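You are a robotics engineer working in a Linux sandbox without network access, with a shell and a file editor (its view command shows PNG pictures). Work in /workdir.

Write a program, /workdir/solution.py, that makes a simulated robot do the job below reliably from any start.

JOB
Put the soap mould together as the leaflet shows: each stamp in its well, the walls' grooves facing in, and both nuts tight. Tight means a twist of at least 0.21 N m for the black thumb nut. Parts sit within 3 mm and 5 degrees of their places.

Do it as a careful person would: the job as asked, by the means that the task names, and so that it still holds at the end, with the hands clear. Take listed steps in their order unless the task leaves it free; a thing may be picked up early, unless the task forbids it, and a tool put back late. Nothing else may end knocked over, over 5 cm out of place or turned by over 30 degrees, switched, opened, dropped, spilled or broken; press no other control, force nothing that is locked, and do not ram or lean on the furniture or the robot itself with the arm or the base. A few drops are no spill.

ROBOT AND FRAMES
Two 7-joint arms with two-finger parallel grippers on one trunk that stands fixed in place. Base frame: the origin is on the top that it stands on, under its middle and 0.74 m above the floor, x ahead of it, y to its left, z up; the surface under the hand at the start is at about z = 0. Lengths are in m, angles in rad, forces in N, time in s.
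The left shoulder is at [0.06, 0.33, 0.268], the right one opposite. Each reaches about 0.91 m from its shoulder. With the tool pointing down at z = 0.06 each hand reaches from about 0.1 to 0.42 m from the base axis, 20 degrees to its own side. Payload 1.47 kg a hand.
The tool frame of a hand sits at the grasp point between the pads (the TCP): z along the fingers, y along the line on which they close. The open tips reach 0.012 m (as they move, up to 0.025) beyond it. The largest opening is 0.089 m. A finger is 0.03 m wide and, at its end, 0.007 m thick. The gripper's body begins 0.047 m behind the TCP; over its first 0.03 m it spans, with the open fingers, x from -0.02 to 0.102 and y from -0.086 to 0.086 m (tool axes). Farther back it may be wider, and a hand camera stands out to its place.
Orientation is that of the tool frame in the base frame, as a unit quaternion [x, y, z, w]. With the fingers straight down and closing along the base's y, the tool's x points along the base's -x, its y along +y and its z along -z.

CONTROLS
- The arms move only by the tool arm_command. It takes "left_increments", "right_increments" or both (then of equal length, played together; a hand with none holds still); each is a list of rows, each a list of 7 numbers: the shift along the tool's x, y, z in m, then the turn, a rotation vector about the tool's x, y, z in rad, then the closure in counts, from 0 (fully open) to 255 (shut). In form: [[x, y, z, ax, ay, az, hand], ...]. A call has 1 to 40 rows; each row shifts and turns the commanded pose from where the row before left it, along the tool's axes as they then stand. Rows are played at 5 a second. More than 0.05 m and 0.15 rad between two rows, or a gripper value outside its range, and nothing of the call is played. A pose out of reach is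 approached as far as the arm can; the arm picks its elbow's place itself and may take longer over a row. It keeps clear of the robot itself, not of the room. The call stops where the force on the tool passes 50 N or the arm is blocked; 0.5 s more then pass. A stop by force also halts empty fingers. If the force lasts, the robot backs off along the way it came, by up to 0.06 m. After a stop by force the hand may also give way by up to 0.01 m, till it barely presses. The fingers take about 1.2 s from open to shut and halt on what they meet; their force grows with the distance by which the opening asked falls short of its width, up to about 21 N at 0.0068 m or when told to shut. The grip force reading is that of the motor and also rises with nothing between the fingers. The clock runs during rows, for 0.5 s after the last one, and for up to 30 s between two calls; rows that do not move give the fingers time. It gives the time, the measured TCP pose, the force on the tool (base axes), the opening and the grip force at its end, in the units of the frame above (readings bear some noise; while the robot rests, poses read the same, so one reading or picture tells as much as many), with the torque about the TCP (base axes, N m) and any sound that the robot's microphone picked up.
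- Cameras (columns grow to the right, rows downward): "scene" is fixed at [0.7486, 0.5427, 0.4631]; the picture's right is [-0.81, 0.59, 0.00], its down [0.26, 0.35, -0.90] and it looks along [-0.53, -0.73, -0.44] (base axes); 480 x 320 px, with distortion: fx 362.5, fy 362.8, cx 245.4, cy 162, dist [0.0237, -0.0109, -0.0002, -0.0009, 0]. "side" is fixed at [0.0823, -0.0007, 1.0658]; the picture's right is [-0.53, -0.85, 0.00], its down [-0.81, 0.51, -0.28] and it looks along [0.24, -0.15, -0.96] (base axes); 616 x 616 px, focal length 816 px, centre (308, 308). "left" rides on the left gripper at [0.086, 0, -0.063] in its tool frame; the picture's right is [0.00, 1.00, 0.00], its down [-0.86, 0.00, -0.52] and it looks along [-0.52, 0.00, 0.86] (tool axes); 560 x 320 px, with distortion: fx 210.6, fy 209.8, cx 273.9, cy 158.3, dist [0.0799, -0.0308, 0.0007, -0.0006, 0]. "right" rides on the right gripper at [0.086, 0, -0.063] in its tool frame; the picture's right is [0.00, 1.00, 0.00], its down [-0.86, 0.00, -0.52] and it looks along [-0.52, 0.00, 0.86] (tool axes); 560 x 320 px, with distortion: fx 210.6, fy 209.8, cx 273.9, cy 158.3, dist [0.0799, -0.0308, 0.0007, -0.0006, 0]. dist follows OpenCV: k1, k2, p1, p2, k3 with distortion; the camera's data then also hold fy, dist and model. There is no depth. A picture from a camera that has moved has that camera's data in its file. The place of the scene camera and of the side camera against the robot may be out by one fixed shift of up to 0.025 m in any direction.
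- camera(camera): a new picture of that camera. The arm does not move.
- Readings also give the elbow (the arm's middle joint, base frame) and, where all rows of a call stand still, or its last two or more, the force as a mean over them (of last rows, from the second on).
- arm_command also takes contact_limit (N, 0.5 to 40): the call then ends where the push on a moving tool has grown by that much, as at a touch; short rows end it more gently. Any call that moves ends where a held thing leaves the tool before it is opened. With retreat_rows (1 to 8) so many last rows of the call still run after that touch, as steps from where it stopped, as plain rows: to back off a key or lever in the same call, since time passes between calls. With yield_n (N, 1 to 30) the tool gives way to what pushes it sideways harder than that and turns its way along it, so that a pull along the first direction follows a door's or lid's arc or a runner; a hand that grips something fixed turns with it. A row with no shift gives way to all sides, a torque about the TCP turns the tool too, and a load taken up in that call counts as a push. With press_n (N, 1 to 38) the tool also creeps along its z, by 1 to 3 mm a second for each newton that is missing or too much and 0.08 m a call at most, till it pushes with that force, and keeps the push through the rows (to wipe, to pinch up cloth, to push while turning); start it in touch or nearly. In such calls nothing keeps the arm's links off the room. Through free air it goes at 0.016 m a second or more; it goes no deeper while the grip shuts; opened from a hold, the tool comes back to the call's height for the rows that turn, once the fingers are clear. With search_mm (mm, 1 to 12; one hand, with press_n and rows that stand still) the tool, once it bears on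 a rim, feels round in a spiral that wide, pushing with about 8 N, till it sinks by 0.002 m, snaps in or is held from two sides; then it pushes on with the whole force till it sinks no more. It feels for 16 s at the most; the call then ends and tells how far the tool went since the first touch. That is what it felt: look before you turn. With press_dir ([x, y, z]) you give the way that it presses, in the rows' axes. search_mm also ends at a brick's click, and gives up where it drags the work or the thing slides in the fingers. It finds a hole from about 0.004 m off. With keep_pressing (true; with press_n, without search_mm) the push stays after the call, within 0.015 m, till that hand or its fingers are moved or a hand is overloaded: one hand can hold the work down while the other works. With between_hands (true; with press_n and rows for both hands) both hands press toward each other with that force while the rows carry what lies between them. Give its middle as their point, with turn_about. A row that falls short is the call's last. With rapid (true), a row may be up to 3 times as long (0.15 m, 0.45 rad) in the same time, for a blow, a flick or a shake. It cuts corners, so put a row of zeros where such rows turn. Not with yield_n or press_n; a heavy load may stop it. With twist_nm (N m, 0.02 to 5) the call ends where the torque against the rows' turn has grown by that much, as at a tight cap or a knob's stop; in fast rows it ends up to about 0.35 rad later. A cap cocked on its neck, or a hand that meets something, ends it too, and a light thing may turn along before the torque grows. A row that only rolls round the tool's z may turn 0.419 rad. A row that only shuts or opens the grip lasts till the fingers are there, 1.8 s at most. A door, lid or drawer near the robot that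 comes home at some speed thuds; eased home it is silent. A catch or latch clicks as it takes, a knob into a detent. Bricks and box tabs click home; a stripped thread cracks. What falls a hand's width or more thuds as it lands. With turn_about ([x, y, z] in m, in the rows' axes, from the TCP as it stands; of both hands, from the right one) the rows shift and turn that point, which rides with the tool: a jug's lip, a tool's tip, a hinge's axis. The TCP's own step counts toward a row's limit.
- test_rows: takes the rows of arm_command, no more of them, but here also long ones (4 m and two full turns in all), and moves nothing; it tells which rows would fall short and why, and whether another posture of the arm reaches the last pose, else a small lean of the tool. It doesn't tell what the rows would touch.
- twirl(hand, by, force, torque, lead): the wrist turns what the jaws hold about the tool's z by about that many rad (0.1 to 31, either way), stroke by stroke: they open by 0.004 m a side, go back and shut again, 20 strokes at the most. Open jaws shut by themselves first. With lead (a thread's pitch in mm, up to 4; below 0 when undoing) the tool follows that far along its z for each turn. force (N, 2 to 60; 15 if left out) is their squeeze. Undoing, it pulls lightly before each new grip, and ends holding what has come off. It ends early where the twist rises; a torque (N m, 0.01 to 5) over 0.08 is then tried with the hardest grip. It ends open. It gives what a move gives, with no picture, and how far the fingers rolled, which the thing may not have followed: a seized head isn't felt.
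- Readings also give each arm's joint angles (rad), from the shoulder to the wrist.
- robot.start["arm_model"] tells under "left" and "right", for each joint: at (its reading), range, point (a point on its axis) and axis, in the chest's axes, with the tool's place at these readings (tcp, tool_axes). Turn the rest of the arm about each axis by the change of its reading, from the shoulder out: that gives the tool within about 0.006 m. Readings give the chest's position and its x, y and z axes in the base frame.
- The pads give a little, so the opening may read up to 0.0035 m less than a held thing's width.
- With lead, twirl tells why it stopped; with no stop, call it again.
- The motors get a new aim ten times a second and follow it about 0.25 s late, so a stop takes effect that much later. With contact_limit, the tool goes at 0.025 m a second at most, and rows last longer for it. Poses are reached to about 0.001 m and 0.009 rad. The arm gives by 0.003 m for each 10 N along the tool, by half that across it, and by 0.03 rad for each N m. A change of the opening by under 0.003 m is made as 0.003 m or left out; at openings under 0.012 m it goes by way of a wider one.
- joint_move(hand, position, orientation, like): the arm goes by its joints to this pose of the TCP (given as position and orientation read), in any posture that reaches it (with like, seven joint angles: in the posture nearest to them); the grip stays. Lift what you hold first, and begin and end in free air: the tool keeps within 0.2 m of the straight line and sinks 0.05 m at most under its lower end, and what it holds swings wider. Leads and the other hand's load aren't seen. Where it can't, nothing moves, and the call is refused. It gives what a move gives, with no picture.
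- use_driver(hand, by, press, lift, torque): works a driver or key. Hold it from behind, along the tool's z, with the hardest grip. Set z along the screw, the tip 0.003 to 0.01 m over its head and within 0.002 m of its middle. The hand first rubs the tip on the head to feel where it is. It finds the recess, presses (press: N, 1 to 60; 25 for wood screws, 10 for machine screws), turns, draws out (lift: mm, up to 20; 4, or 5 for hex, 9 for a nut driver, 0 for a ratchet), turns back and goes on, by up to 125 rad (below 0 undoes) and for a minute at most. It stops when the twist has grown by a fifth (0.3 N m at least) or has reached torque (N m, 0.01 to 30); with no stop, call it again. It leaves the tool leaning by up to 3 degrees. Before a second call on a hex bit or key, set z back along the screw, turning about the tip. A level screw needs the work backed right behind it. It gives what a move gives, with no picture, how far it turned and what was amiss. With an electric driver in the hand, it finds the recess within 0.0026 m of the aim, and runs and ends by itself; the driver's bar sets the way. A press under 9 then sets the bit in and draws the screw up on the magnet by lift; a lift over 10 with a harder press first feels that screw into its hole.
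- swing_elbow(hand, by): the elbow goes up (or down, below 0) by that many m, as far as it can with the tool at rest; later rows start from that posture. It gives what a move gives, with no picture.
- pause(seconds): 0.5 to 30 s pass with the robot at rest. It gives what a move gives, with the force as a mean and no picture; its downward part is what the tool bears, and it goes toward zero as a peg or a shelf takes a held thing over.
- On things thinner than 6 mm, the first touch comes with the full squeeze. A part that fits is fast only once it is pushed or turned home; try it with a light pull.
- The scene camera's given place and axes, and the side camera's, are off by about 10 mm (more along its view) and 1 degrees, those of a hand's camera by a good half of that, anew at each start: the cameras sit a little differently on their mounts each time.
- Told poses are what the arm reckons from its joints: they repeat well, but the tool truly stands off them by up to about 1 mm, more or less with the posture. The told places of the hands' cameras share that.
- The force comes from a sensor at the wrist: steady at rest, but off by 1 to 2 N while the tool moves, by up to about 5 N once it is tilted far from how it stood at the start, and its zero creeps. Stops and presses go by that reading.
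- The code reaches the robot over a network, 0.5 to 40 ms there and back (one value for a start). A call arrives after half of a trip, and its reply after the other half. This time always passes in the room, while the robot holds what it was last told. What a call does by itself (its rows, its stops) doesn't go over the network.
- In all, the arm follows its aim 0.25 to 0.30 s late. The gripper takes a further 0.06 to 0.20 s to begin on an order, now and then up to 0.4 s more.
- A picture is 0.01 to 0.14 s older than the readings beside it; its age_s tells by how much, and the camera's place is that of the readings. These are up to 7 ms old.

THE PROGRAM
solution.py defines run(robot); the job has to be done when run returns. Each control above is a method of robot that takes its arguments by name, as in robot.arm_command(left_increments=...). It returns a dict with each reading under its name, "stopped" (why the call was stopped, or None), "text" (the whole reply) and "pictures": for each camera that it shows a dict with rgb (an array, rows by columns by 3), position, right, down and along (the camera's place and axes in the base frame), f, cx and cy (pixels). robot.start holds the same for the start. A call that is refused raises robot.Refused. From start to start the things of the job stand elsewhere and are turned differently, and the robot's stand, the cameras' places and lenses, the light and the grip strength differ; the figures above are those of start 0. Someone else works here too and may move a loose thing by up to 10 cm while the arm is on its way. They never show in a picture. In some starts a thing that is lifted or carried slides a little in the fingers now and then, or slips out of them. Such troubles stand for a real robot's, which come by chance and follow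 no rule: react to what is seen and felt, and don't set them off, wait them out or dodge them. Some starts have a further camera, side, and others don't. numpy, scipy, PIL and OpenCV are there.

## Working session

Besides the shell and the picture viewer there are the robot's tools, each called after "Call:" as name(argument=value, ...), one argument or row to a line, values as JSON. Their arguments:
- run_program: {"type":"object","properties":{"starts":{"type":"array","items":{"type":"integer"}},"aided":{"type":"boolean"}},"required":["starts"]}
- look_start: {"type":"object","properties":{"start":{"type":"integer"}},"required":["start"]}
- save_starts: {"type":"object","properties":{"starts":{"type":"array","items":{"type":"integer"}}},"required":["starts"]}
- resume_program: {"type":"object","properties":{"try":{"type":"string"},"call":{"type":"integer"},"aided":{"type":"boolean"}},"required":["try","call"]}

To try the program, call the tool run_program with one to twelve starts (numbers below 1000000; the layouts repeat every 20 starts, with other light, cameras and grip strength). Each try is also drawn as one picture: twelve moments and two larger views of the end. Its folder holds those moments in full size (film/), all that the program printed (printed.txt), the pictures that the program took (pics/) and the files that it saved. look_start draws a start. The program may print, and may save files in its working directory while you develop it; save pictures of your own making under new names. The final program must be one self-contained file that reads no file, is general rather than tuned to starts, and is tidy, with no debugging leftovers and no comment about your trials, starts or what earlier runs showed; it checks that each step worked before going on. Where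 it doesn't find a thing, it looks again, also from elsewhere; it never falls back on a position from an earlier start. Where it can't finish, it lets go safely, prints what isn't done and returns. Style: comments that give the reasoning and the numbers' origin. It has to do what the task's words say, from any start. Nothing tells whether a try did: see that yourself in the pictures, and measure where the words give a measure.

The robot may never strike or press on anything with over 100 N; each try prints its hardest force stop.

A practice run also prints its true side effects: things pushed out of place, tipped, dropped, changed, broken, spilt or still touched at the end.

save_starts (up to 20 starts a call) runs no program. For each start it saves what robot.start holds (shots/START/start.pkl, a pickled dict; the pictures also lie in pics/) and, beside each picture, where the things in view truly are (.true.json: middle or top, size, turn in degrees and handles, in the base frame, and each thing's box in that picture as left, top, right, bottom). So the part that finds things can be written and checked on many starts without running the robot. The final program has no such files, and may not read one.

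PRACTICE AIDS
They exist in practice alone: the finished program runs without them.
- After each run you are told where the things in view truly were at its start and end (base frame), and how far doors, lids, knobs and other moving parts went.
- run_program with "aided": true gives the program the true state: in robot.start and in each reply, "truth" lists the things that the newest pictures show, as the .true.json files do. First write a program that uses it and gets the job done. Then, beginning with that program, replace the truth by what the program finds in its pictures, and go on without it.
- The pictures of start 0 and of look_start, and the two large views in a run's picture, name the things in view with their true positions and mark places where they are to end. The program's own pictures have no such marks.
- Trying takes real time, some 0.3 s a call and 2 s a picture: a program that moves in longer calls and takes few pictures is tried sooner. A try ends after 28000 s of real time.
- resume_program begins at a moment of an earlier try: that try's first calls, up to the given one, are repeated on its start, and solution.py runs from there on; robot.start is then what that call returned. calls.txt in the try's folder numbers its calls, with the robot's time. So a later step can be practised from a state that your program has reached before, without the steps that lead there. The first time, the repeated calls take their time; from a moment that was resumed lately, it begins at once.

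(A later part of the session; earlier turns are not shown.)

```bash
    for giver, taker in (hands, hands[::-1]):
        leaves = best_holds(taker, [grip for grip in grips if grip.straight], target, 10)
        for take in best_holds(giver, [grip for grip in grips if grip.straight or kind.round], source, 60) if leaves else ():
            giving = moved(gripper_boxes(take.opening), take.grip.tool)
            for leave in leaves:
                for alike in kind.alike:
                    tool = alike @ leave.grip.tool
                    room = clearance(giving, moved(gripper_boxes(leave.grip.width + 0.02), tool))
                    if room > 2 * MM:
                        cost = take.cost + 0.1 * take.grip.cost + leave.cost + leave.grip.cost + (0.02 / room) ** 2
                        options.append((cost, take, leave, tool))
    for _, take, leave, tool in sorted(options, key=lambda option: option[0])[:40]:
        pose = meeting((take.hand, take.grip.tool), (leave.hand, tool))
        if pose is not None:
            return take, leave, tool, pose
    return None
E
python - <<'E'
s=open('/workdir/src/15_shapes.py').read()
s=s.replace('''def gripper_boxes(opening):
    """The fingers, the camera on its arm, the gripper's body and the wrist, in the tool's frame."""
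    return finger_boxes(opening) + [Box.between([15, 103], [-15, 15], [-80, -47]),
                                    Box.between([-38, 38], [-50, 50], [-150, -60]),
                                    Box.between([-45, 45], [-45, 45], [-290, -150])]
''','''CAMERA_BOX = Box.between([15, 103], [-15, 15], [-80, -47])
BODY_BOXES = [Box.between([-38, 38], [-50, 50], [-150, -60]), Box.between([-45, 45], [-45, 45], [-290, -150])]


def gripper_boxes(opening):
    """The fingers, the camera on its arm, the gripper's body and the wrist, in the tool's frame."""
    return finger_boxes(opening) + [CAMERA_BOX] + BODY_BOXES
''')
s=s.replace("def finger_boxes(opening):","@cache\ndef finger_boxes(opening):")
open('/workdir/src/15_shapes.py','w').write(s)
E
cat > src/60_job.py <<'E'


# --------------------------------------------------------------------------------------
# The job
# --------------------------------------------------------------------------------------

ATTEMPTS = 8            # for each part, counting those that only turn it or put it within reach
TWIST, PITCH = 0.3, 1.25    # N m, well over the 0.21 asked for; mm, as an M8 thread has


class Job:
    def __init__(self, robot):
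        self.robot = robot
        self.hands = [Hand(robot, "left"), Hand(robot, "right")]
        self.bases = {}         # the base's pose as each hand has it; the arms disagree by up to 2 mm
        self.loose = []         # things that are yet to be fitted
        self.seated = []        # things in the mould, in the base's frame
        self.barred = []        # tool poses that turned out to be blocked
        self.parked = set()
        # Until the leaflet is found, the hands keep off the far side of the table.
        self.leaflet = [Box.between([540, 800], [-500, 500], [0, 280])]
        self.columns = [Box(shift(*hand.shoulder[:2], 0.16), [0.058, 0.058, 0.16]).moved(np.eye(4)) for hand in self.hands]
        for column in self.columns[:]:
            self.columns.append(Box(column.pose @ turn(EZ, np.pi / 4), column.half))

    # ---- What stands where

    def tall_things(self, reach=0.0):
        """What is in the way even at a safe height. Beside the table there may be furniture, so the
        hands go no farther out than they have to for a part that lies at y = 'reach'."""
        bounds = [Box(shift(0.3, side * (max(0.555, side * reach + 0.095) + 0.5), 0.3), [0.6, 0.5, 0.6]) for side in (-1, 1)]
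        return self.leaflet + self.columns + bounds

    def mould(self, hand, slab=True):
        parts = [box for thing in self.seated for box in thing.boxes()]
        return moved((BASE.boxes if slab else BASE.screens) + parts, self.bases[hand])

    def clutter(self, but=None):
        return [box for thing in self.loose if thing is not but for box in thing.boxes()]

    def nearer_hand(self, point):
        return min(self.hands, key=lambda hand: hand.radius(point))

    # ---- Getting about and looking

    def park(self, hand):
        if hand not in self.parked:
            hand.travel(pointing_down([0.27, 0.44 * hand.side, 0.36], 0), self.tall_things(hand.aim[1, 3]))
            self.parked.add(hand)

    def go(self, hand, pose, like=None):
        """Takes a hand to a pose, with the other one out of the way."""
        for other in self.hands:
            if other is not hand:
                self.park(other)
        self.parked.discard(hand)
        hand.travel(pose, self.tall_things(max(pose[1, 3], hand.aim[1, 3], key=abs)), like)

    def view(self, hand, point, yaw, lean, distance, aside=0.0):
        """A picture of a point, from as near to the wished way as the hand can go; a list of one or none."""
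        if hand.closure:
            hand.rise()
            hand.open_to(WIDE)
        for change, farther in ((0, 0), (-10, 0), (10, 0), (-20, 0.03), (20, 0.03), (0, 0.06), (30, 0.06)):
            pose = hand.over(looking(point, yaw, lean + change * DEG, distance + farther) @ shift(y=aside))
            if clearance(moved(hand.boxes(), pose), self.tall_things(point[1])) > 0.015 and hand.posture(pose) is not None:
                try:
                    self.go(hand, pose)
                except Mishap as mishap:
                    dev("no view", mishap)  # dev
                    continue
                hand.move(pose, settle=1)
                return [hand.look()]
        return []

    def inspect(self, hand, point, distance=0.22):
        """Two pictures of a place, 0.09 apart, which together tell its depth."""
        bearing = hand.bearing(point)
        return [view for side in (-1, 1)
                for view in self.view(hand, hand.outside(point, 0.24), bearing + side * 28 * DEG, 10 * DEG, distance)]

    def survey(self, hand, vary=0):
        """Pictures of a hand's half of the table; 'vary' gives other viewpoints."""
        stations = ((0.42, 0.42, 0, 31), (0.24, 0.42, 0, 10), (0.30, 0.34, 90, 15), (0.44, 0.22, 0, 31),
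                    (0.24, 0.20, 0, 10), (0.30, 0.18, -90, 15), (0.36, 0.0, 0, 25))
        return [view for x, y, yaw, lean in stations
                for view in self.view(hand, np.array([x - 0.03 * vary, hand.side * (y - 0.04 * vary), 0]),
                                      hand.side * (yaw - 35 * vary) * DEG, lean * DEG, 0.31 - 0.03 * vary)]

    def get_bearings(self):
        """Finds the base, calibrates both cameras on it, and finds the leaflet and the parts."""
        for hand in sorted(self.hands, key=lambda hand: -abs(hand.pose[1, 3])):
            self.park(hand)
        for vary in range(3):
            views = [view for hand in self.hands for view in self.survey(hand, vary)]
            base = find_base(views)
            if base and base.support > SURE:
                close = {hand: self.calibrate(hand, base.pose) for hand in self.hands[::-1]}
                if len(self.bases) == 2:
                    break
        else:
            raise Mishap("the base was not found")
        views += [view for some in close.values() for view in some]
        leaflet = find_leaflet(views)
        if leaflet is not None:
            self.leaflet = moved(LEAFLET.boxes, leaflet)
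        dev("leaflet", leaflet)  # dev
        self.take_stock(Search(views), KINDS)

    def calibrate(self, hand, base):
        """Views from all round tell the camera's offset from the base's place; two of them are off
        to the side, which shows how the camera is turned."""
        views = [view for yaw, lean, aside in ((-120, 0, 0), (-50, 20, 0.04), (10, 0, 0), (60, 20, -0.04), (100, 0, 0))
                 for view in self.view(hand, np.r_[base[:2, 3], BASE_TOP], hand.side * yaw * DEG, lean * DEG, 0.23, aside)]
        hand.mount = np.eye(4)
        found = calibrate(hand, views, base) if len(views) > 2 else None
        if found and found.support > SURE:
            # Both ends of the base are alike; its x shall point to the robot's right.
            self.bases[hand] = levelled(found.pose, BASE_TOP) @ turn(EZ, np.pi * (base[1, 0] > 0))
            dev("base", hand.name, self.bases[hand], found.support, "mount", hand.mount)  # dev
        return views

    def take_stock(self, search, kinds):
        """Adds what is missing of these kinds to the loose things."""
        for kind in kinds:
            missing = len(kind.seats) - sum(thing.kind is kind for thing in self.loose + self.seated)
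            if missing > 0:
                found = search.find(kind, missing, self.mould(search.views[0].hand) + self.leaflet + self.clutter())
                self.loose += found
                dev("found", kind.name, missing, *[x for thing in found for x in (thing.pose, thing.quality)])  # dev

    def refresh(self, views, point):
        """Checks the things around a point against new pictures, and looks for those that are gone."""
        gone = []
        for thing in [thing for thing in self.loose if np.linalg.norm((thing.place - point)[:2]) < 0.09 + thing.kind.length / 2]:
            seen = examine(views, thing.kind, thing.pose, [3 * MM] * 3 + [4 * DEG] * 3,
                           self.mould(views[0].hand) + self.clutter(thing), (4, 3, 2, 1.5))
            dev("  refresh", thing.kind.name, seen.pose, seen.quality, seen.count)  # dev
            if seen.quality > PLAUSIBLE:
                thing.pose, thing.quality = seen.pose, seen.quality
            elif seen.count > 15 or np.allclose(thing.place, point):
                gone.append(thing)
        self.loose = [thing for thing in self.loose if thing not in gone]
        if gone:
            area = np.repeat(point[:2], 2) + np.array([-1, 1, -1, 1]) * (0.14 + max(thing.kind.length for thing in gone) / 2)
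            self.take_stock(Search(views, area), [kind for kind in KINDS if any(thing.kind is kind for thing in gone)])

    def measure(self, thing, views):
        """Fits a thing closely. Lying level explains its edges as well as a tilt unless it is truly tilted."""
        kind, others = thing.kind, self.mould(views[0].hand) + self.clutter(thing)
        free = examine(views, kind, thing.pose, [3 * MM] * 3 + [5 * DEG] * 3, others, (4, 3, 2, 1.5, 1.5))
        up = np.round(free.pose[2, :3])
        level = np.eye(4)
        level[:3, :3] = Rotation.align_vectors([up], [free.pose[2, :3]])[0].inv().as_matrix()
        best = free
        if np.isclose(np.linalg.norm(up), 1) and up @ free.pose[2, :3] > np.cos(8 * DEG) and not (kind.round and up[2] == 0):
            pose = free.pose @ level
            floors = FLOORS + kind.below_middle(pose)
            floor = floors[abs(floors - pose[2, 3]).argmin()]
            if abs(floor - pose[2, 3]) < 2.5 * MM:
                pose[2, 3] = floor
            spread = np.r_[np.where(up, 0.1, 3) * MM, np.where(up, 3, 0.01) * DEG]
            flat = examine(views, kind, pose, spread, others, (3, 2, 1.5, 1.5))
            if flat.quality > free.quality - 0.04:
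                best = flat
        dev("  measure", kind.name, free.pose, free.quality, "->", best.pose, best.quality)  # dev
        thing.pose, thing.quality = best.pose, best.quality
        if kind.round:
            thing.pose = disc_pose(thing.place, thing.pose[:3, 2])

    def locate(self, kind):
        """A loose thing of a kind, freshly seen, with the pictures of it."""
        for vary in range(4):
            for _ in range(3):
                things = [thing for thing in self.loose if thing.kind is kind]
                if not things:
                    break
                point = max(things, key=lambda thing: (thing.quality > SURE - 0.1, -thing.place[0])).place.copy()
                views = self.inspect(self.nearer_hand(point), point)
                if views:
                    self.refresh(views, point)
                things = [thing for thing in self.loose if thing.kind is kind and np.linalg.norm(thing.place - point) < 0.02]
                if views and things:
                    self.measure(things[0], views)
                    if things[0].quality > PLAUSIBLE:
                        return things[0], views
                self.loose = [thing for thing in self.loose if thing not in things]
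            if vary < 3:
                self.take_stock(Search([view for hand in self.hands for view in self.survey(hand, vary)]), KINDS)
        raise LookupError(f"no {kind.name} was found")

    # ---- Sites

    def source(self, thing, hand):
        floor = thing.place[2] - thing.kind.below_middle(thing.pose) + 0.7 * MM
        obstacles = self.tall_things(thing.place[1]) + self.mould(hand) + self.clutter(thing)
        return Site(thing.kind, [thing.pose], obstacles, floor, np.array([9, 6, 3.5]) * MM, self.barred)

    def free_seats(self, kind):
        return [seat for seat in kind.seats
                if not any(thing.kind is kind and np.allclose(thing.pose, seat) for thing in self.seated)]

    def target(self, kind, hand, seats):
        # A stamp may drop the last millimetre into its well.
        return Site(kind, [self.bases[hand] @ seat for seat in seats], self.tall_things() + self.mould(hand, slab=False),
                    BASE_TOP - 0.3 * MM, [4 * MM], self.barred, steepest=(1 if kind is NUT else 38) * DEG)

    def spare_sites(self, thing, hand):
        """Plain, free places on the table to put a thing down for a better grip, the roomiest first."""
        kind = thing.kind
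        views = [view for view in self.survey(hand)[3:]]
        plan = Plan(views, shift(z=4 * MM), (0.1, 0.52, -0.4, 0.4), 2 * MM)
        busy = np.float32(abs(plan.edges) > 0.3) + (plan.seen.sum(0) < 2)
        room = cv2.distanceTransform(np.uint8(cv2.blur(busy, (5, 5)) < 0.25), cv2.DIST_L2, 3) * plan.pitch
        room[[0, -1]] = room[:, [0, -1]] = 0
        obstacles = self.tall_things() + self.mould(hand) + self.clutter(thing)
        for _, spot in plan.peaks(np.minimum(room, 0.06 + 0.01 * room), 0 * room, 0.022, 40, 0.02):
            place = spot[:3, 3] * [1, 1, 0]
            if not 0.27 < hand.radius(place) < 0.55 or np.linalg.norm(place - thing.place) < 0.04:
                continue
            # A disc that is let go at up to 45 degrees falls flat; at 60 it would stay on its edge.
            tilts = (0, 25, 45) if kind.round else (0,)
            poses = [(turn(EZ, yaw * DEG) @ turn(EX, tilt * DEG), tilt / 8) for tilt in tilts for yaw in range(0, 360, 45)]
            poses = [(shift(*place + (FELT + kind.below_middle(pose)) * EZ) @ pose, cost) for pose, cost in poses]
            poses = [(pose, cost) for pose, cost in poses if clearance(moved(kind.shape.boxes, pose), obstacles) > 0.02]
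            if poses:
                yield Site(kind, [pose for pose, _ in poses], obstacles, FELT + MM, [8 * MM], self.barred,
                           [cost for _, cost in poses])

    # ---- Handling

    def pick(self, thing, hold, views):
        """Takes a thing with a planned hold, looking again twice on the way down."""
        hand, kind, grip = hold.hand, thing.kind, hold.grip
        own = inv(thing.pose) @ hold.tool
        views = [view for view in views if view.hand is hand]
        hand.rise()
        hand.open_to(hold.opening)
        self.go(hand, hand.over(hold.tool), hold.joints)
        if not hand.reaches(hold.tool):
            self.barred.append((hand.name, hold.tool))
            raise Mishap(f"the {kind.name} is out of reach this way")
        # The way in lies between the pads, as steep as may be.
        way = unit(EZ - hold.tool[2, 1] * hold.tool[:3, 1])
        clear = thing.place[2] + kind.below_middle(thing.pose) - lowest(moved(finger_boxes(grip.width), hold.tool))
        tool = hold.tool
        for height in (0.055, 0.012):
            if not hand.move(shift(*(clear + height) * way) @ tool, settle=2):
                raise Mishap(f"the way to the {kind.name} is blocked")
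            views.append(hand.look())
            before = thing.pose
            last = examine(views[-1:], kind, before, [1.5 * MM] * 3 + [1 * DEG] * 3, self.clutter(thing), (8, 5, 3, 2))
            dev("  last look", last.pose, last.quality, last.count)  # dev
            if last.quality < DOUBTFUL:
                raise Mishap(f"the {kind.name} is no longer where it was")
            self.measure(thing, views)
            # A disc's pose says nothing about its turn, and a part may prove to be the other way round.
            tool = shift(*thing.place - before[:3, 3]) @ tool if kind.round else thing.pose @ own
            if np.linalg.norm(six_of(inv(hold.tool) @ tool) * [1, 1, 1, 0.05, 0.05, 0.05]) > 5 * MM:
                raise Mishap(f"the {kind.name} lies otherwise than it seemed")
        hand.move(shift(*(clear + 4 * MM) * way) @ tool, pace=0.01)
        if not hand.move(tool, pace=0.004, settle=2, contact_limit=4):
            short = (hand.aim - tool)[:3, 3] @ way
            dev("  stopped short", short, hand.force)  # dev
            if short > 0.4 * clear:
                self.barred.append((hand.name, hold.tool))
                hand.move(shift(*0.03 * way) @ hand.aim)
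                raise Mishap(f"the fingers met something beside the {kind.name}")
            hand.move(shift(*(short + MM) * way) @ tool, settle=1)
        self.close_on(hand, kind, grip, tool)
        self.loose.remove(thing)
        hand.move(raised(hand.aim, 0.03), pace=0.01)
        hand.rise()

    def close_on(self, hand, kind, grip, tool):
        """Shuts the fingers on a part for which 'tool' is the grip's pose, and notes how it is held."""
        opening = hand.opening
        hand.open_to(0)
        dev("  shut", hand.opening, hand.force, hand.torque)  # dev
        if not max(grip.width - 3.5 * MM, grip.width / 2) < hand.opening < grip.width + 2 * MM:
            hand.open_to(opening)
            hand.move(hand.aim @ shift(z=-0.03), pace=0.01)
            raise Mishap(f"the fingers did not get the {kind.name}")
        # The pads centre and square the part; along them it is where the tool truly stood.
        off = six_of(inv(tool) @ hand.pose) * [1, 0, 1, 0, 1, 0]
        hand.load, hand.width, hand.held = kind, grip.width, inv(grip.tool @ step(off))
        hand.seen_held = self.in_hand(hand, hand.look(), hand.held)

    def in_hand(self, hand, view, held, reaches=(6, 4, 3, 2, 1.5)):
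        """The load's pose in the tool's frame as a picture has it. It can only slide and turn between the pads."""
        closing = abs(held[1, :3]) > 0.7
        spread = np.r_[np.where(closing, 0.3, 4) * MM, np.where(closing, 5, 0.2) * DEG]
        found = fit([view], hand.load.shape, view.tool @ held, spread, reaches)
        dev("  in hand", inv(hand.held) @ inv(view.tool) @ found.pose, found.support, found.count)  # dev
        return inv(view.tool) @ found.pose

    def seat(self, hold, seats):
        """Puts the load into its seat, which it gives, and stays holding it."""
        hand, kind = hold.hand, hold.hand.load
        planned = hold.tool @ inv(hold.grip.tool)
        seat = min(seats, key=lambda seat: np.linalg.norm((self.bases[hand] @ seat - planned)[:3, 3]))
        local = inv(self.bases[hand]) @ planned
        self.go(hand, hand.over(planned @ inv(hand.held)), hold.joints)
        hand.move(raised(planned @ inv(hand.held), kind.entry + 0.022), settle=2)
        view = hand.look()
        self.in_hand(hand, view, hand.seen_held)
        screens = moved(kind.shape.boxes, view.tool @ hand.held) + self.mould(hand)[len(BASE.boxes):]
        base = fit([view], BASE, self.bases[hand], [2 * MM, 2 * MM, 0.1 * MM, 0.02 * DEG, 0.02 * DEG, 0.5 * DEG],
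                   (4, 3, 2, 1.5), screens)
        dev("  base", inv(self.bases[hand]) @ base.pose, base.support, base.count)  # dev
        self.insert(hand, levelled(base.pose, BASE_TOP) @ local @ inv(hand.held))
        return seat

    def insert(self, hand, tool):
        """Feels the load down to a tool pose. The guides leave 0.6 mm a side, less than the arm's steps,
        so where it catches it is rubbed round in small circles; pressing would turn it in the fingers."""
        kind = hand.load
        hand.move(raised(tool, kind.entry + 3 * MM), pace=0.01, settle=2)
        if kind is NUT:
            if hand.move(raised(tool, kind.entry - 3 * MM), pace=MM, contact_limit=2):
                raise Mishap("the nut did not meet the stud")
            dev("  on stud", inv(hand.pose) @ tool, hand.force)  # dev
            return
        radii = [0.8, 1.3, 1.8, 2.3]
        while True:
            height = (hand.aim - tool)[2, 3]
            if height > kind.entry - 3.9 * MM:
                free = hand.move(raised(tool, kind.entry - 4 * MM), pace=MM, settle=2, contact_limit=1.5)
            elif height > 3.1 * MM:
                free = hand.move(raised(tool, 3 * MM), pace=2.5 * MM, settle=2, contact_limit=5)
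            else:
                free = hand.move(raised(tool, -4 * MM), pace=MM, contact_limit=5)
            height = (hand.pose - tool)[2, 3]
            dev("  feed", free, hand.pose[:3, 3] - tool[:3, 3], hand.force, hand.torque)  # dev
            if height < (-2.5 if free else 1.5) * MM:
                return
            if not free:
                if not radii:
                    raise Mishap(f"the {kind.name} did not go into its seat")
                middle, radius = shift(*(tool - hand.aim)[:2, 3]) @ hand.aim, radii.pop(0) * MM
                circles = [shift(radius * np.cos(k * np.pi / 4), radius * np.sin(k * np.pi / 4),
                                 -1.8 * MM * min(1, 0.55 + k / 20)) @ middle for k in range(1, 17)]
                hand.play(circles + [raised(middle, -1.8 * MM)] * 3)
                dev("  wiggle", hand.pose[:3, 3] - tool[:3, 3], hand.force, hand.torque)  # dev

    def let_go(self, hand, opening):
        way = unit(EZ - hand.aim[2, 1] * hand.aim[:3, 1])
        hand.open_to(opening)
        hand.move(shift(*0.03 * way) @ hand.aim, pace=0.01)

    def put_down(self, hold):
        """Sets the load down by touch, on the table or on felt."""
        hand, kind = hold.hand, hold.hand.load
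        tool = hold.tool @ inv(hold.grip.tool) @ inv(hand.held)
        self.go(hand, hand.over(tool), hold.joints)
        hand.move(raised(tool, 0.012), settle=2)
        hand.move(raised(tool, -FELT - 8 * MM), pace=1.5 * MM, contact_limit=2.5)
        self.loose.append(Thing(kind, hand.pose @ hand.held))
        self.let_go(hand, hold.opening)

    def hand_over(self, take, leave, tool, pose):
        """Passes the load to the other hand, whose 'tool' pose on the part is given."""
        giver, taker, kind = take.hand, leave.hand, take.hand.load
        self.go(giver, pose @ inv(giver.held))
        obstacles = self.tall_things() + moved(giver.boxes(), giver.pose)
        taker.open_to(leave.grip.width + 0.02)
        self.parked.discard(taker)
        part = giver.pose @ giver.held
        taker.travel(part @ tool @ shift(z=-0.07), obstacles)
        views = []
        for back in (0.07, 0.035):
            taker.move(part @ tool @ shift(z=-back), settle=2)
            views.append(taker.look())
            seen = fit(views, kind.shape, part, [3 * MM] * 3 + [2 * DEG] * 3, (10, 7, 5, 3, 2, 1.5),
                       moved(gripper_boxes(giver.opening), giver.pose))
            dev("  offered", inv(giver.pose @ giver.held) @ seen.pose, seen.support, seen.count)  # dev
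            if seen.support > DOUBTFUL:
                part = seen.pose
        if not taker.move(part @ tool, pace=0.004, settle=2, contact_limit=4):
            dev("  taker stopped", taker.reply["text"])  # dev
            taker.move(taker.aim @ shift(z=-0.07))
            raise Mishap(f"the hands could not pass the {kind.name}")
        self.close_on(taker, kind, leave.grip, part @ tool)
        giver.open_to(take.opening)
        giver.move(giver.aim @ shift(z=-0.07), pace=0.015)
        giver.travel(pointing_down([0.27, 0.44 * giver.side, 0.36], 0), self.tall_things() + moved(taker.boxes(), taker.pose))
        self.parked.add(giver)

    def tighten(self, hand):
        """Runs the nut down its stud in short strokes, which keep the camera and the elbow to one side."""
        start, rolled = hand.aim, 0.0
        while rolled < 60:
            reply = hand.note(self.robot.twirl(hand=hand.name, by=1.6, lead=PITCH, torque=TWIST))
            hand.load, hand.aim = None, hand.pose.copy()
            hand.closure = int(np.interp(hand.opening, OPENINGS, COUNTS))
            rolled += reply["fingers rolled"]
            dev("  twirl", rolled, reply["strokes"], hand.pose[:3, 3] - start[:3, 3], hand.force, hand.joints, reply["stopped"], reply.get("sound"))  # dev
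            if reply["stopped"]:
                break
            hand.move(raised(start, -rolled * PITCH * MM / (2 * np.pi)), spin=0.4)

    def check(self, hand, kind, seat, views):
        """Whether pictures show a part in its seat."""
        pose = self.bases[hand] @ seat
        seen = examine(views, kind, pose, [3 * MM] * 3 + [3 * DEG] * 3, self.mould(hand)[:len(BASE.screens)]
                       + self.mould(hand)[len(BASE.boxes):], (4, 3, 2, 1.5))
        dev("  check", kind.name, inv(pose) @ seen.pose, seen.quality, seen.count)  # dev
        return seen

    def fit_part(self, kind):
        """One attempt at bringing a part of a kind into the mould."""
        thing, views = self.locate(kind)
        near, seats = views[0].hand, self.free_seats(kind)
        hands = sorted(self.hands, key=lambda hand: hand is not near)
        grips, source, target = grips_of(kind), self.source(thing, near), self.target(kind, near, seats)
        way = direct_way(hands[:1], grips, source, target) or direct_way(hands[1:], grips, source, target)
        if way:
            take, leave = way
            dev("direct", kind.name, take.hand.name, take.grip.tool, take.opening, take.cost, take.joints, leave.cost)  # dev
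            self.pick(thing, take, views)
        else:
            if kind is NUT or thing.pose[2, 2] > 0.7 or (kind.round and thing.tilt > 45 * DEG):
                for site in self.spare_sites(thing, near):
                    way = direct_way(hands[:1], grips, source, site)
                    if way:
                        dev("spare", kind.name, way[0].grip.tool, way[0].tool, way[1].tool)  # dev
                        self.pick(thing, way[0], views)
                        self.put_down(way[1])
                        return
            way = handover_way(hands, grips, source, target)
            if not way:
                raise Mishap(f"there is no way to take the {kind.name} where it lies")
            take, leave, tool, pose = way
            dev("handover", kind.name, take.hand.name, take.grip.tool, tool, pose)  # dev
            self.pick(thing, take, views)
            self.hand_over(take, leave, tool, pose)
        hand = leave.hand
        seat = self.seat(leave, seats)
        if kind is NUT:
            self.tighten(hand)
        self.let_go(hand, leave.opening)
        hand.move(raised(hand.aim, 0.04), settle=2)
        self.check(hand, kind, seat, [hand.look()])
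        self.seated.append(Thing(kind, seat))

    def run(self):
        self.get_bearings()
        for kind in KINDS:
            for attempt in range(ATTEMPTS * len(kind.seats)):
                if self.free_seats(kind):
                    try:
                        self.fit_part(kind)
                    except Mishap as mishap:
                        print(f"Trying again: {mishap}.")
                        dev("MISHAP", mishap)  # dev
                        if any(hand.load for hand in self.hands):  # dev
                            return  # dev
        for hand in self.hands:
            self.park(hand)


def run(robot):
    robot = recorder(robot)  # dev
    Job(robot).run()
E
python - <<'E'
s=open('/workdir/src/30_find.py').read()
s=s.replace('''SURE, DOUBTFUL = 0.6, 0.3
''','''def disc_pose(place, normal):
    """A disc's pose with its z up and its x level."""
    normal = normal * (1 if normal[2] >= 0 else -1)
    yaw = np.arctan2(normal[0], -normal[1]) if normal[2] < np.cos(0.5 * DEG) else 0
    return shift(*place) @ turn(EZ, yaw) @ turn(EX, np.arccos(min(normal[2], 1)))
''')
s=s.replace('''LEVEL = [''','''FELT = 8 * MM                           # the tray and the rack are boards with felt on them
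FLOORS = np.array([0, FELT, 2 * FELT])  # the highest is that of the bar's supports
SURE, PLAUSIBLE, DOUBTFUL = 0.6, 0.45, 0.3      # for the share of a thing's edges that are seen
LEVEL = [''')
open('/workdir/src/30_find.py','w').write(s)
s=open('/workdir/src/50_hand.py').read()
s=s.replace('''    def line(self, target, pace):
        way, spin = target[:3, 3] - self.aim[:3, 3], six_of(inv(self.aim) @ target)[3:]
        count = int(np.ceil(max(np.linalg.norm(way) / pace, np.linalg.norm(spin) / 0.12, 1) - 1e-6))
        return [shift(*(t * way)) @ self.aim @ turn(spin, t) for t in np.arange(1, count + 1) / count]
''','''    def line(self, target, pace=0.03, spin=0.12):
        way, roll = target[:3, 3] - self.aim[:3, 3], six_of(inv(self.aim) @ target)[3:]
        count = int(np.ceil(max(np.linalg.norm(way) / pace, np.linalg.norm(roll) / spin, 1) - 1e-6))
        return [shift(*(t * way)) @ self.aim @ turn(roll, t) for t in np.arange(1, count + 1) / count]
''').replace("self.line(target, 0.03)","self.line(target)")
s=s.replace("0.5 * self.load.width","0.5 * self.width").replace("        self.held = None\n","        self.held = self.seen_held = self.width = None\n")
open('/workdir/src/50_hand.py','w').write(s)
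s=open('/workdir/src/60_job.py').read()
s=s.replace(", spin=0.4)",")")
open('/workdir/src/60_job.py','w').write(s)
s=open('/workdir/src/10_head.py').read()
s=s.replace("from scipy.spatial.transform import Rotation\n","from scipy.spatial.transform import Rotation\nimport sys; sys.path.insert(0, '/workdir'); from dev import dev, recorder  # dev\n")
open('/workdir/src/10_head.py','w').write(s)
E
cat >> dev.py <<'E'
_rec=None; _f=None
def recorder(robot):
    global _rec,_f
    _rec=Recorder(robot); _f=open('dev.txt','w'); return _rec
def fmt(a):
    if isinstance(a,np.ndarray) and a.shape==(4,4):
        from scipy.spatial.transform import Rotation
        R=a[:3,:3]; yaw=np.degrees(np.arctan2(R[1,0],R[0,0])); pitch=-np.degrees(np.arcsin(np.clip(R[2,0],-1,1))); roll=np.degrees(np.arctan2(R[2,1],R[2,2]))
        return '<%.1f %.1f %.1f|r%.1f p%.1f y%.1f>'%(*a[:3,3]*1000,roll,pitch,yaw)
    if isinstance(a,np.ndarray):
        if 0<abs(a).max()<0.045 and len(a)==3: return '['+' '.join('%.1f'%(x*1000) for x in a)+']m'
        return '['+' '.join('%.2f'%x for x in a)+']'
    if isinstance(a,(float,np.floating)): return '%.4f'%a if abs(a)<0.1 else '%.2f'%a
    return str(a)
def dev(*a):
    line=' '.join(fmt(x) for x in a)
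    if _f: _f.write(f'{_rec.n} {line}\n'); _f.flush()
    else: print(line)
E
cat > build.sh <<'E'
cd /workdir; cat src/*.py > main.py; grep -v '# dev$' main.py > final.py
E
sh build.sh; python -c "import main, final"
cat > t5.py <<'E'
# offline planner test on true layouts
from off import *
import pickle,sys
from truth import truth
class R:
    def __init__(s,st): s.start=st
def world(s):
    J=Job(R(pickle.load(open(f'shots/{s}/start.pkl','rb')))); T=truth(s)
    b=[t for t in T if 'base' in t['name']][0]
    B=shift(*b['centre'][:2],BASE_TOP)@turn(EZ,b['yaw']*DEG); B=B@turn(EZ,np.pi*(B[1,0]>0))
    J.bases={h:B for h in J.hands}
    bar=[t for t in T if 'bar' in t['name']][0]['centre']
    ld=[t for t in T if 'long div' in t['name']][0]['centre']
    x0=0.51 if ld[0]>0.31 else 0.46
    J.leaflet=moved(LEAFLET.boxes,shift(x0+0.074,round((ld[1]-0.3)/0.05)*0.05-0.005,0.134)@LEAFLET_SLOPE)
    for t in T:
        k=NUT if 'nut' in t['name'] else next((k for k in KINDS if k.name==t['name']),None)
        if k:
            p=shift(*t['centre'])@turn(EZ,t['yaw']*DEG)
            if t['tilt']:
                if k.round: p=shift(*t['centre'])@turn(EZ,np.pi/2*(t['centre'][0]>0.49))@turn(EX,t['tilt']*DEG)
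                else: p=p@turn(EX if t['tilt']>10 else EY,t['tilt']*DEG)
            elif k.round: p=shift(*t['centre'])
            J.loose.append(Thing(k,p))
    return J
if __name__=='__main__':
  for s in map(int,sys.argv[1:]):
    J=world(s); line=f'{s}:'; t0=time.time()
    for kind in KINDS:
        for thing in sorted([t for t in J.loose if t.kind is kind],key=lambda t:t.place[0]):
            near=J.nearer_hand(thing.place); hands=sorted(J.hands,key=lambda h:h is not near); seats=J.free_seats(kind)
            src,tg,g=J.source(thing,near),J.target(kind,near,seats),grips_of(kind)
            way=direct_way(hands[:1],g,src,tg) or direct_way(hands[1:],g,src,tg)
            nm=''.join(w[:2] for w in kind.name.split())
            if way:
                take,leave=way; c=take.cost+leave.cost+take.grip.cost
                if c>4.5: line+=f" {nm}({thing.place[0]*1000:.0f},{thing.place[1]*1000:.0f}){take.hand.name[0]} c{c:.0f} t{tilt_of(take.tool)/DEG:.0f}/{tilt_of(leave.tool)/DEG:.0f} x{(take.grip.tool@shift(z=0.025))[0,3]*1000:.0f} o{(take.opening-take.grip.width)*500:.0f} sw{take.joints[2]:.1f};"
            else:
                w=handover_way(hands,g,src,tg) if kind is not NUT else None
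                line+=f" {nm}({thing.place[0]*1000:.0f},{thing.place[1]*1000:.0f}) "+(f"HANDOVER {w[0].hand.name} {ps(w[0].grip.tool)[0]:.0f} {ps(w[2])[0]:.0f};" if w else 'NONE;')
                leave=w[1] if w else None
            J.loose.remove(thing)
            if leave:
                pl=leave.tool@inv(leave.grip.tool); seat=min(seats,key=lambda q:np.linalg.norm((J.bases[near]@q-pl)[:3,3]))
            else: seat=seats[0]
            J.seated.append(Thing(kind,seat))
    print(line,round(time.time()-t0),'s')
E
export OMP_NUM_THREADS=1 OPENBLAS_NUM_THREADS=1; (timeout 550 python t5.py 0 1 2 3 4 5 6 7 8 9 > a.txt 2>&1 & timeout 550 python t5.py 10 11 12 13 14 15 16 17 18 19 > b.txt 2>&1; wait); cat a.txt b.txt
```

```text
0: last(222,-318)r c7 t12/12 x-8 o9 sw1.0; 5 s
1: thnu(217,-324) NONE; 6 s
2: shwa(402,184)l c5 t0/0 x0 o4 sw0.0; thnu(211,-263) NONE; 3 s
3: last(173,-368)r c12 t24/24 x-7 o9 sw0.0; pist(154,-237)r c9 t24/24 x-7 o9 sw0.0; lowa(180,345)l c14 t20/20 x55 o9 sw-1.0; lowa(232,345)l c6 t20/20 x-27 o9 sw0.0; 11 s
4: thnu(221,-269) NONE; 4 s
5: last(209,-422)r c5 t12/12 x-8 o9 sw0.0; lowa(230,295)l c6 t20/20 x14 o9 sw0.0; 5 s
6: last(228,-297)r c5 t12/12 x0 o9 sw0.0; host(516,-254)r c6 t9/24 x7 o3 sw0.0; lowa(360,348)l c5 t0/0 x0 o4 sw0.0; 2 s
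7: shwa(333,28) HANDOVER right 41 -14; thnu(255,-264) NONE; 2 s
8: last(184,-240)r c7 t12/12 x-8 o9 sw1.0; lowa(189,345)l c13 t20/20 x-55 o9 sw0.4; 6 s
9: pist(191,-238)l c9 t5/24 x7 o9 sw1.0; lowa(230,295)l c6 t20/20 x-14 o9 sw0.0; 6 s
10: last(211,-419)r c5 t12/12 x-8 o9 sw0.0; lowa(188,302)l c10 t30/30 x27 o9 sw0.0; lowa(240,302)l c5 t20/20 x-14 o9 sw0.0; 9 s
11: lowa(180,245)l c6 t20/20 x-40 o9 sw0.0; thnu(163,-240) NONE; 7 s
12: lowa(180,245)l c6 t20/20 x-14 o9 sw0.4; thnu(166,-256) NONE; 7 s
13: 2 s
14: clba(263,-480) NONE; thnu(235,-316) NONE; 5 s
15: lowa(230,295)l c6 t20/20 x-14 o9 sw0.0; 4 s
16: last(169,-280)r c10 t24/24 x-7 o9 sw0.0; last(183,-226)r c11 t12/24 x-7 o9 sw1.0; shwa(461,321) HANDOVER left 41 -14; 6 s
17: last(219,-396)r c6 t12/12 x-8 o9 sw0.7; 3 s
18: lowa(180,245)l c6 t20/20 x14 o9 sw0.4; shwa(365,249)l c5 t0/0 x0 o4 sw0.0; thnu(203,-230) NONE; 7 s
19: thnu(205,-287) NONE; 5 s
```

```bash
cd /workdir && ls && wc -l src/*.py && cat build.sh && cat dev.py
```

```text
__pycache__
a.txt
an.py
b.txt
ba0.py
ba1.py
build.sh
cal0_left.npy
dev.py
ds.py
exp1.py
final.py
geo.py
geo0.pkl
he.py
lg.py
lib0.py
main.py
mont.py
mount0.pkl
off.py
orth0.py
orth1.py
pics
runs
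shots
solution.py
src
start0
survey_exp.py
t1.py
t2.py
t3.py
t4.py
t5.py
tri.py
truth.py
v
vlib.py
   63 src/10_head.py
  166 src/15_shapes.py
  114 src/16_parts.py
  196 src/20_view.py
  198 src/30_find.py
  227 src/50_hand.py
  159 src/55_grips.py
  464 src/60_job.py
 1587 total
cd /workdir; cat src/*.py > main.py; grep -v '# dev$' main.py > final.py
import pickle, numpy as np
class Recorder:
    """Wraps the robot; logs every call for offline replay."""
    def __init__(s,robot):
        s.r=robot; s.start=robot.start; s.Refused=robot.Refused; s.f=open('log.pkl','wb'); s.n=0
        pickle.dump(('start',{},robot.start),s.f)
    def __getattr__(s,name):
        fn=getattr(s.r,name)
        def call(**kw):
            s.n+=1
            try: r=fn(**kw)
            except s.Refused as e:
                pickle.dump((name,kw,{'refused':str(e)}),s.f); s.f.flush(); raise
            pickle.dump((name,kw,r),s.f); s.f.flush(); s.last=r
            return r
        return call
def read(path):
    out=[]
    with open(path+'/log.pkl','rb') as f:
        while True:
            try: out.append(pickle.load(f))
            except Exception: return out
_rec=None; _f=None
def recorder(robot):
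    global _rec,_f
    _rec=Recorder(robot); _f=open('dev.txt','w'); return _rec
def fmt(a):
    if isinstance(a,np.ndarray) and a.shape==(4,4):
        from scipy.spatial.transform import Rotation
        R=a[:3,:3]; yaw=np.degrees(np.arctan2(R[1,0],R[0,0])); pitch=-np.degrees(np.arcsin(np.clip(R[2,0],-1,1))); roll=np.degrees(np.arctan2(R[2,1],R[2,2]))
        return '<%.1f %.1f %.1f|r%.1f p%.1f y%.1f>'%(*a[:3,3]*1000,roll,pitch,yaw)
    if isinstance(a,np.ndarray):
        if 0<abs(a).max()<0.045 and len(a)==3: return '['+' '.join('%.1f'%(x*1000) for x in a)+']m'
        return '['+' '.join('%.2f'%x for x in a)+']'
    if isinstance(a,(float,np.floating)): return '%.4f'%a if abs(a)<0.1 else '%.2f'%a
    return str(a)
def dev(*a):
    line=' '.join(fmt(x) for x in a)
    if _f: _f.write(f'{_rec.n} {line}\n'); _f.flush()
    else: print(line)
```

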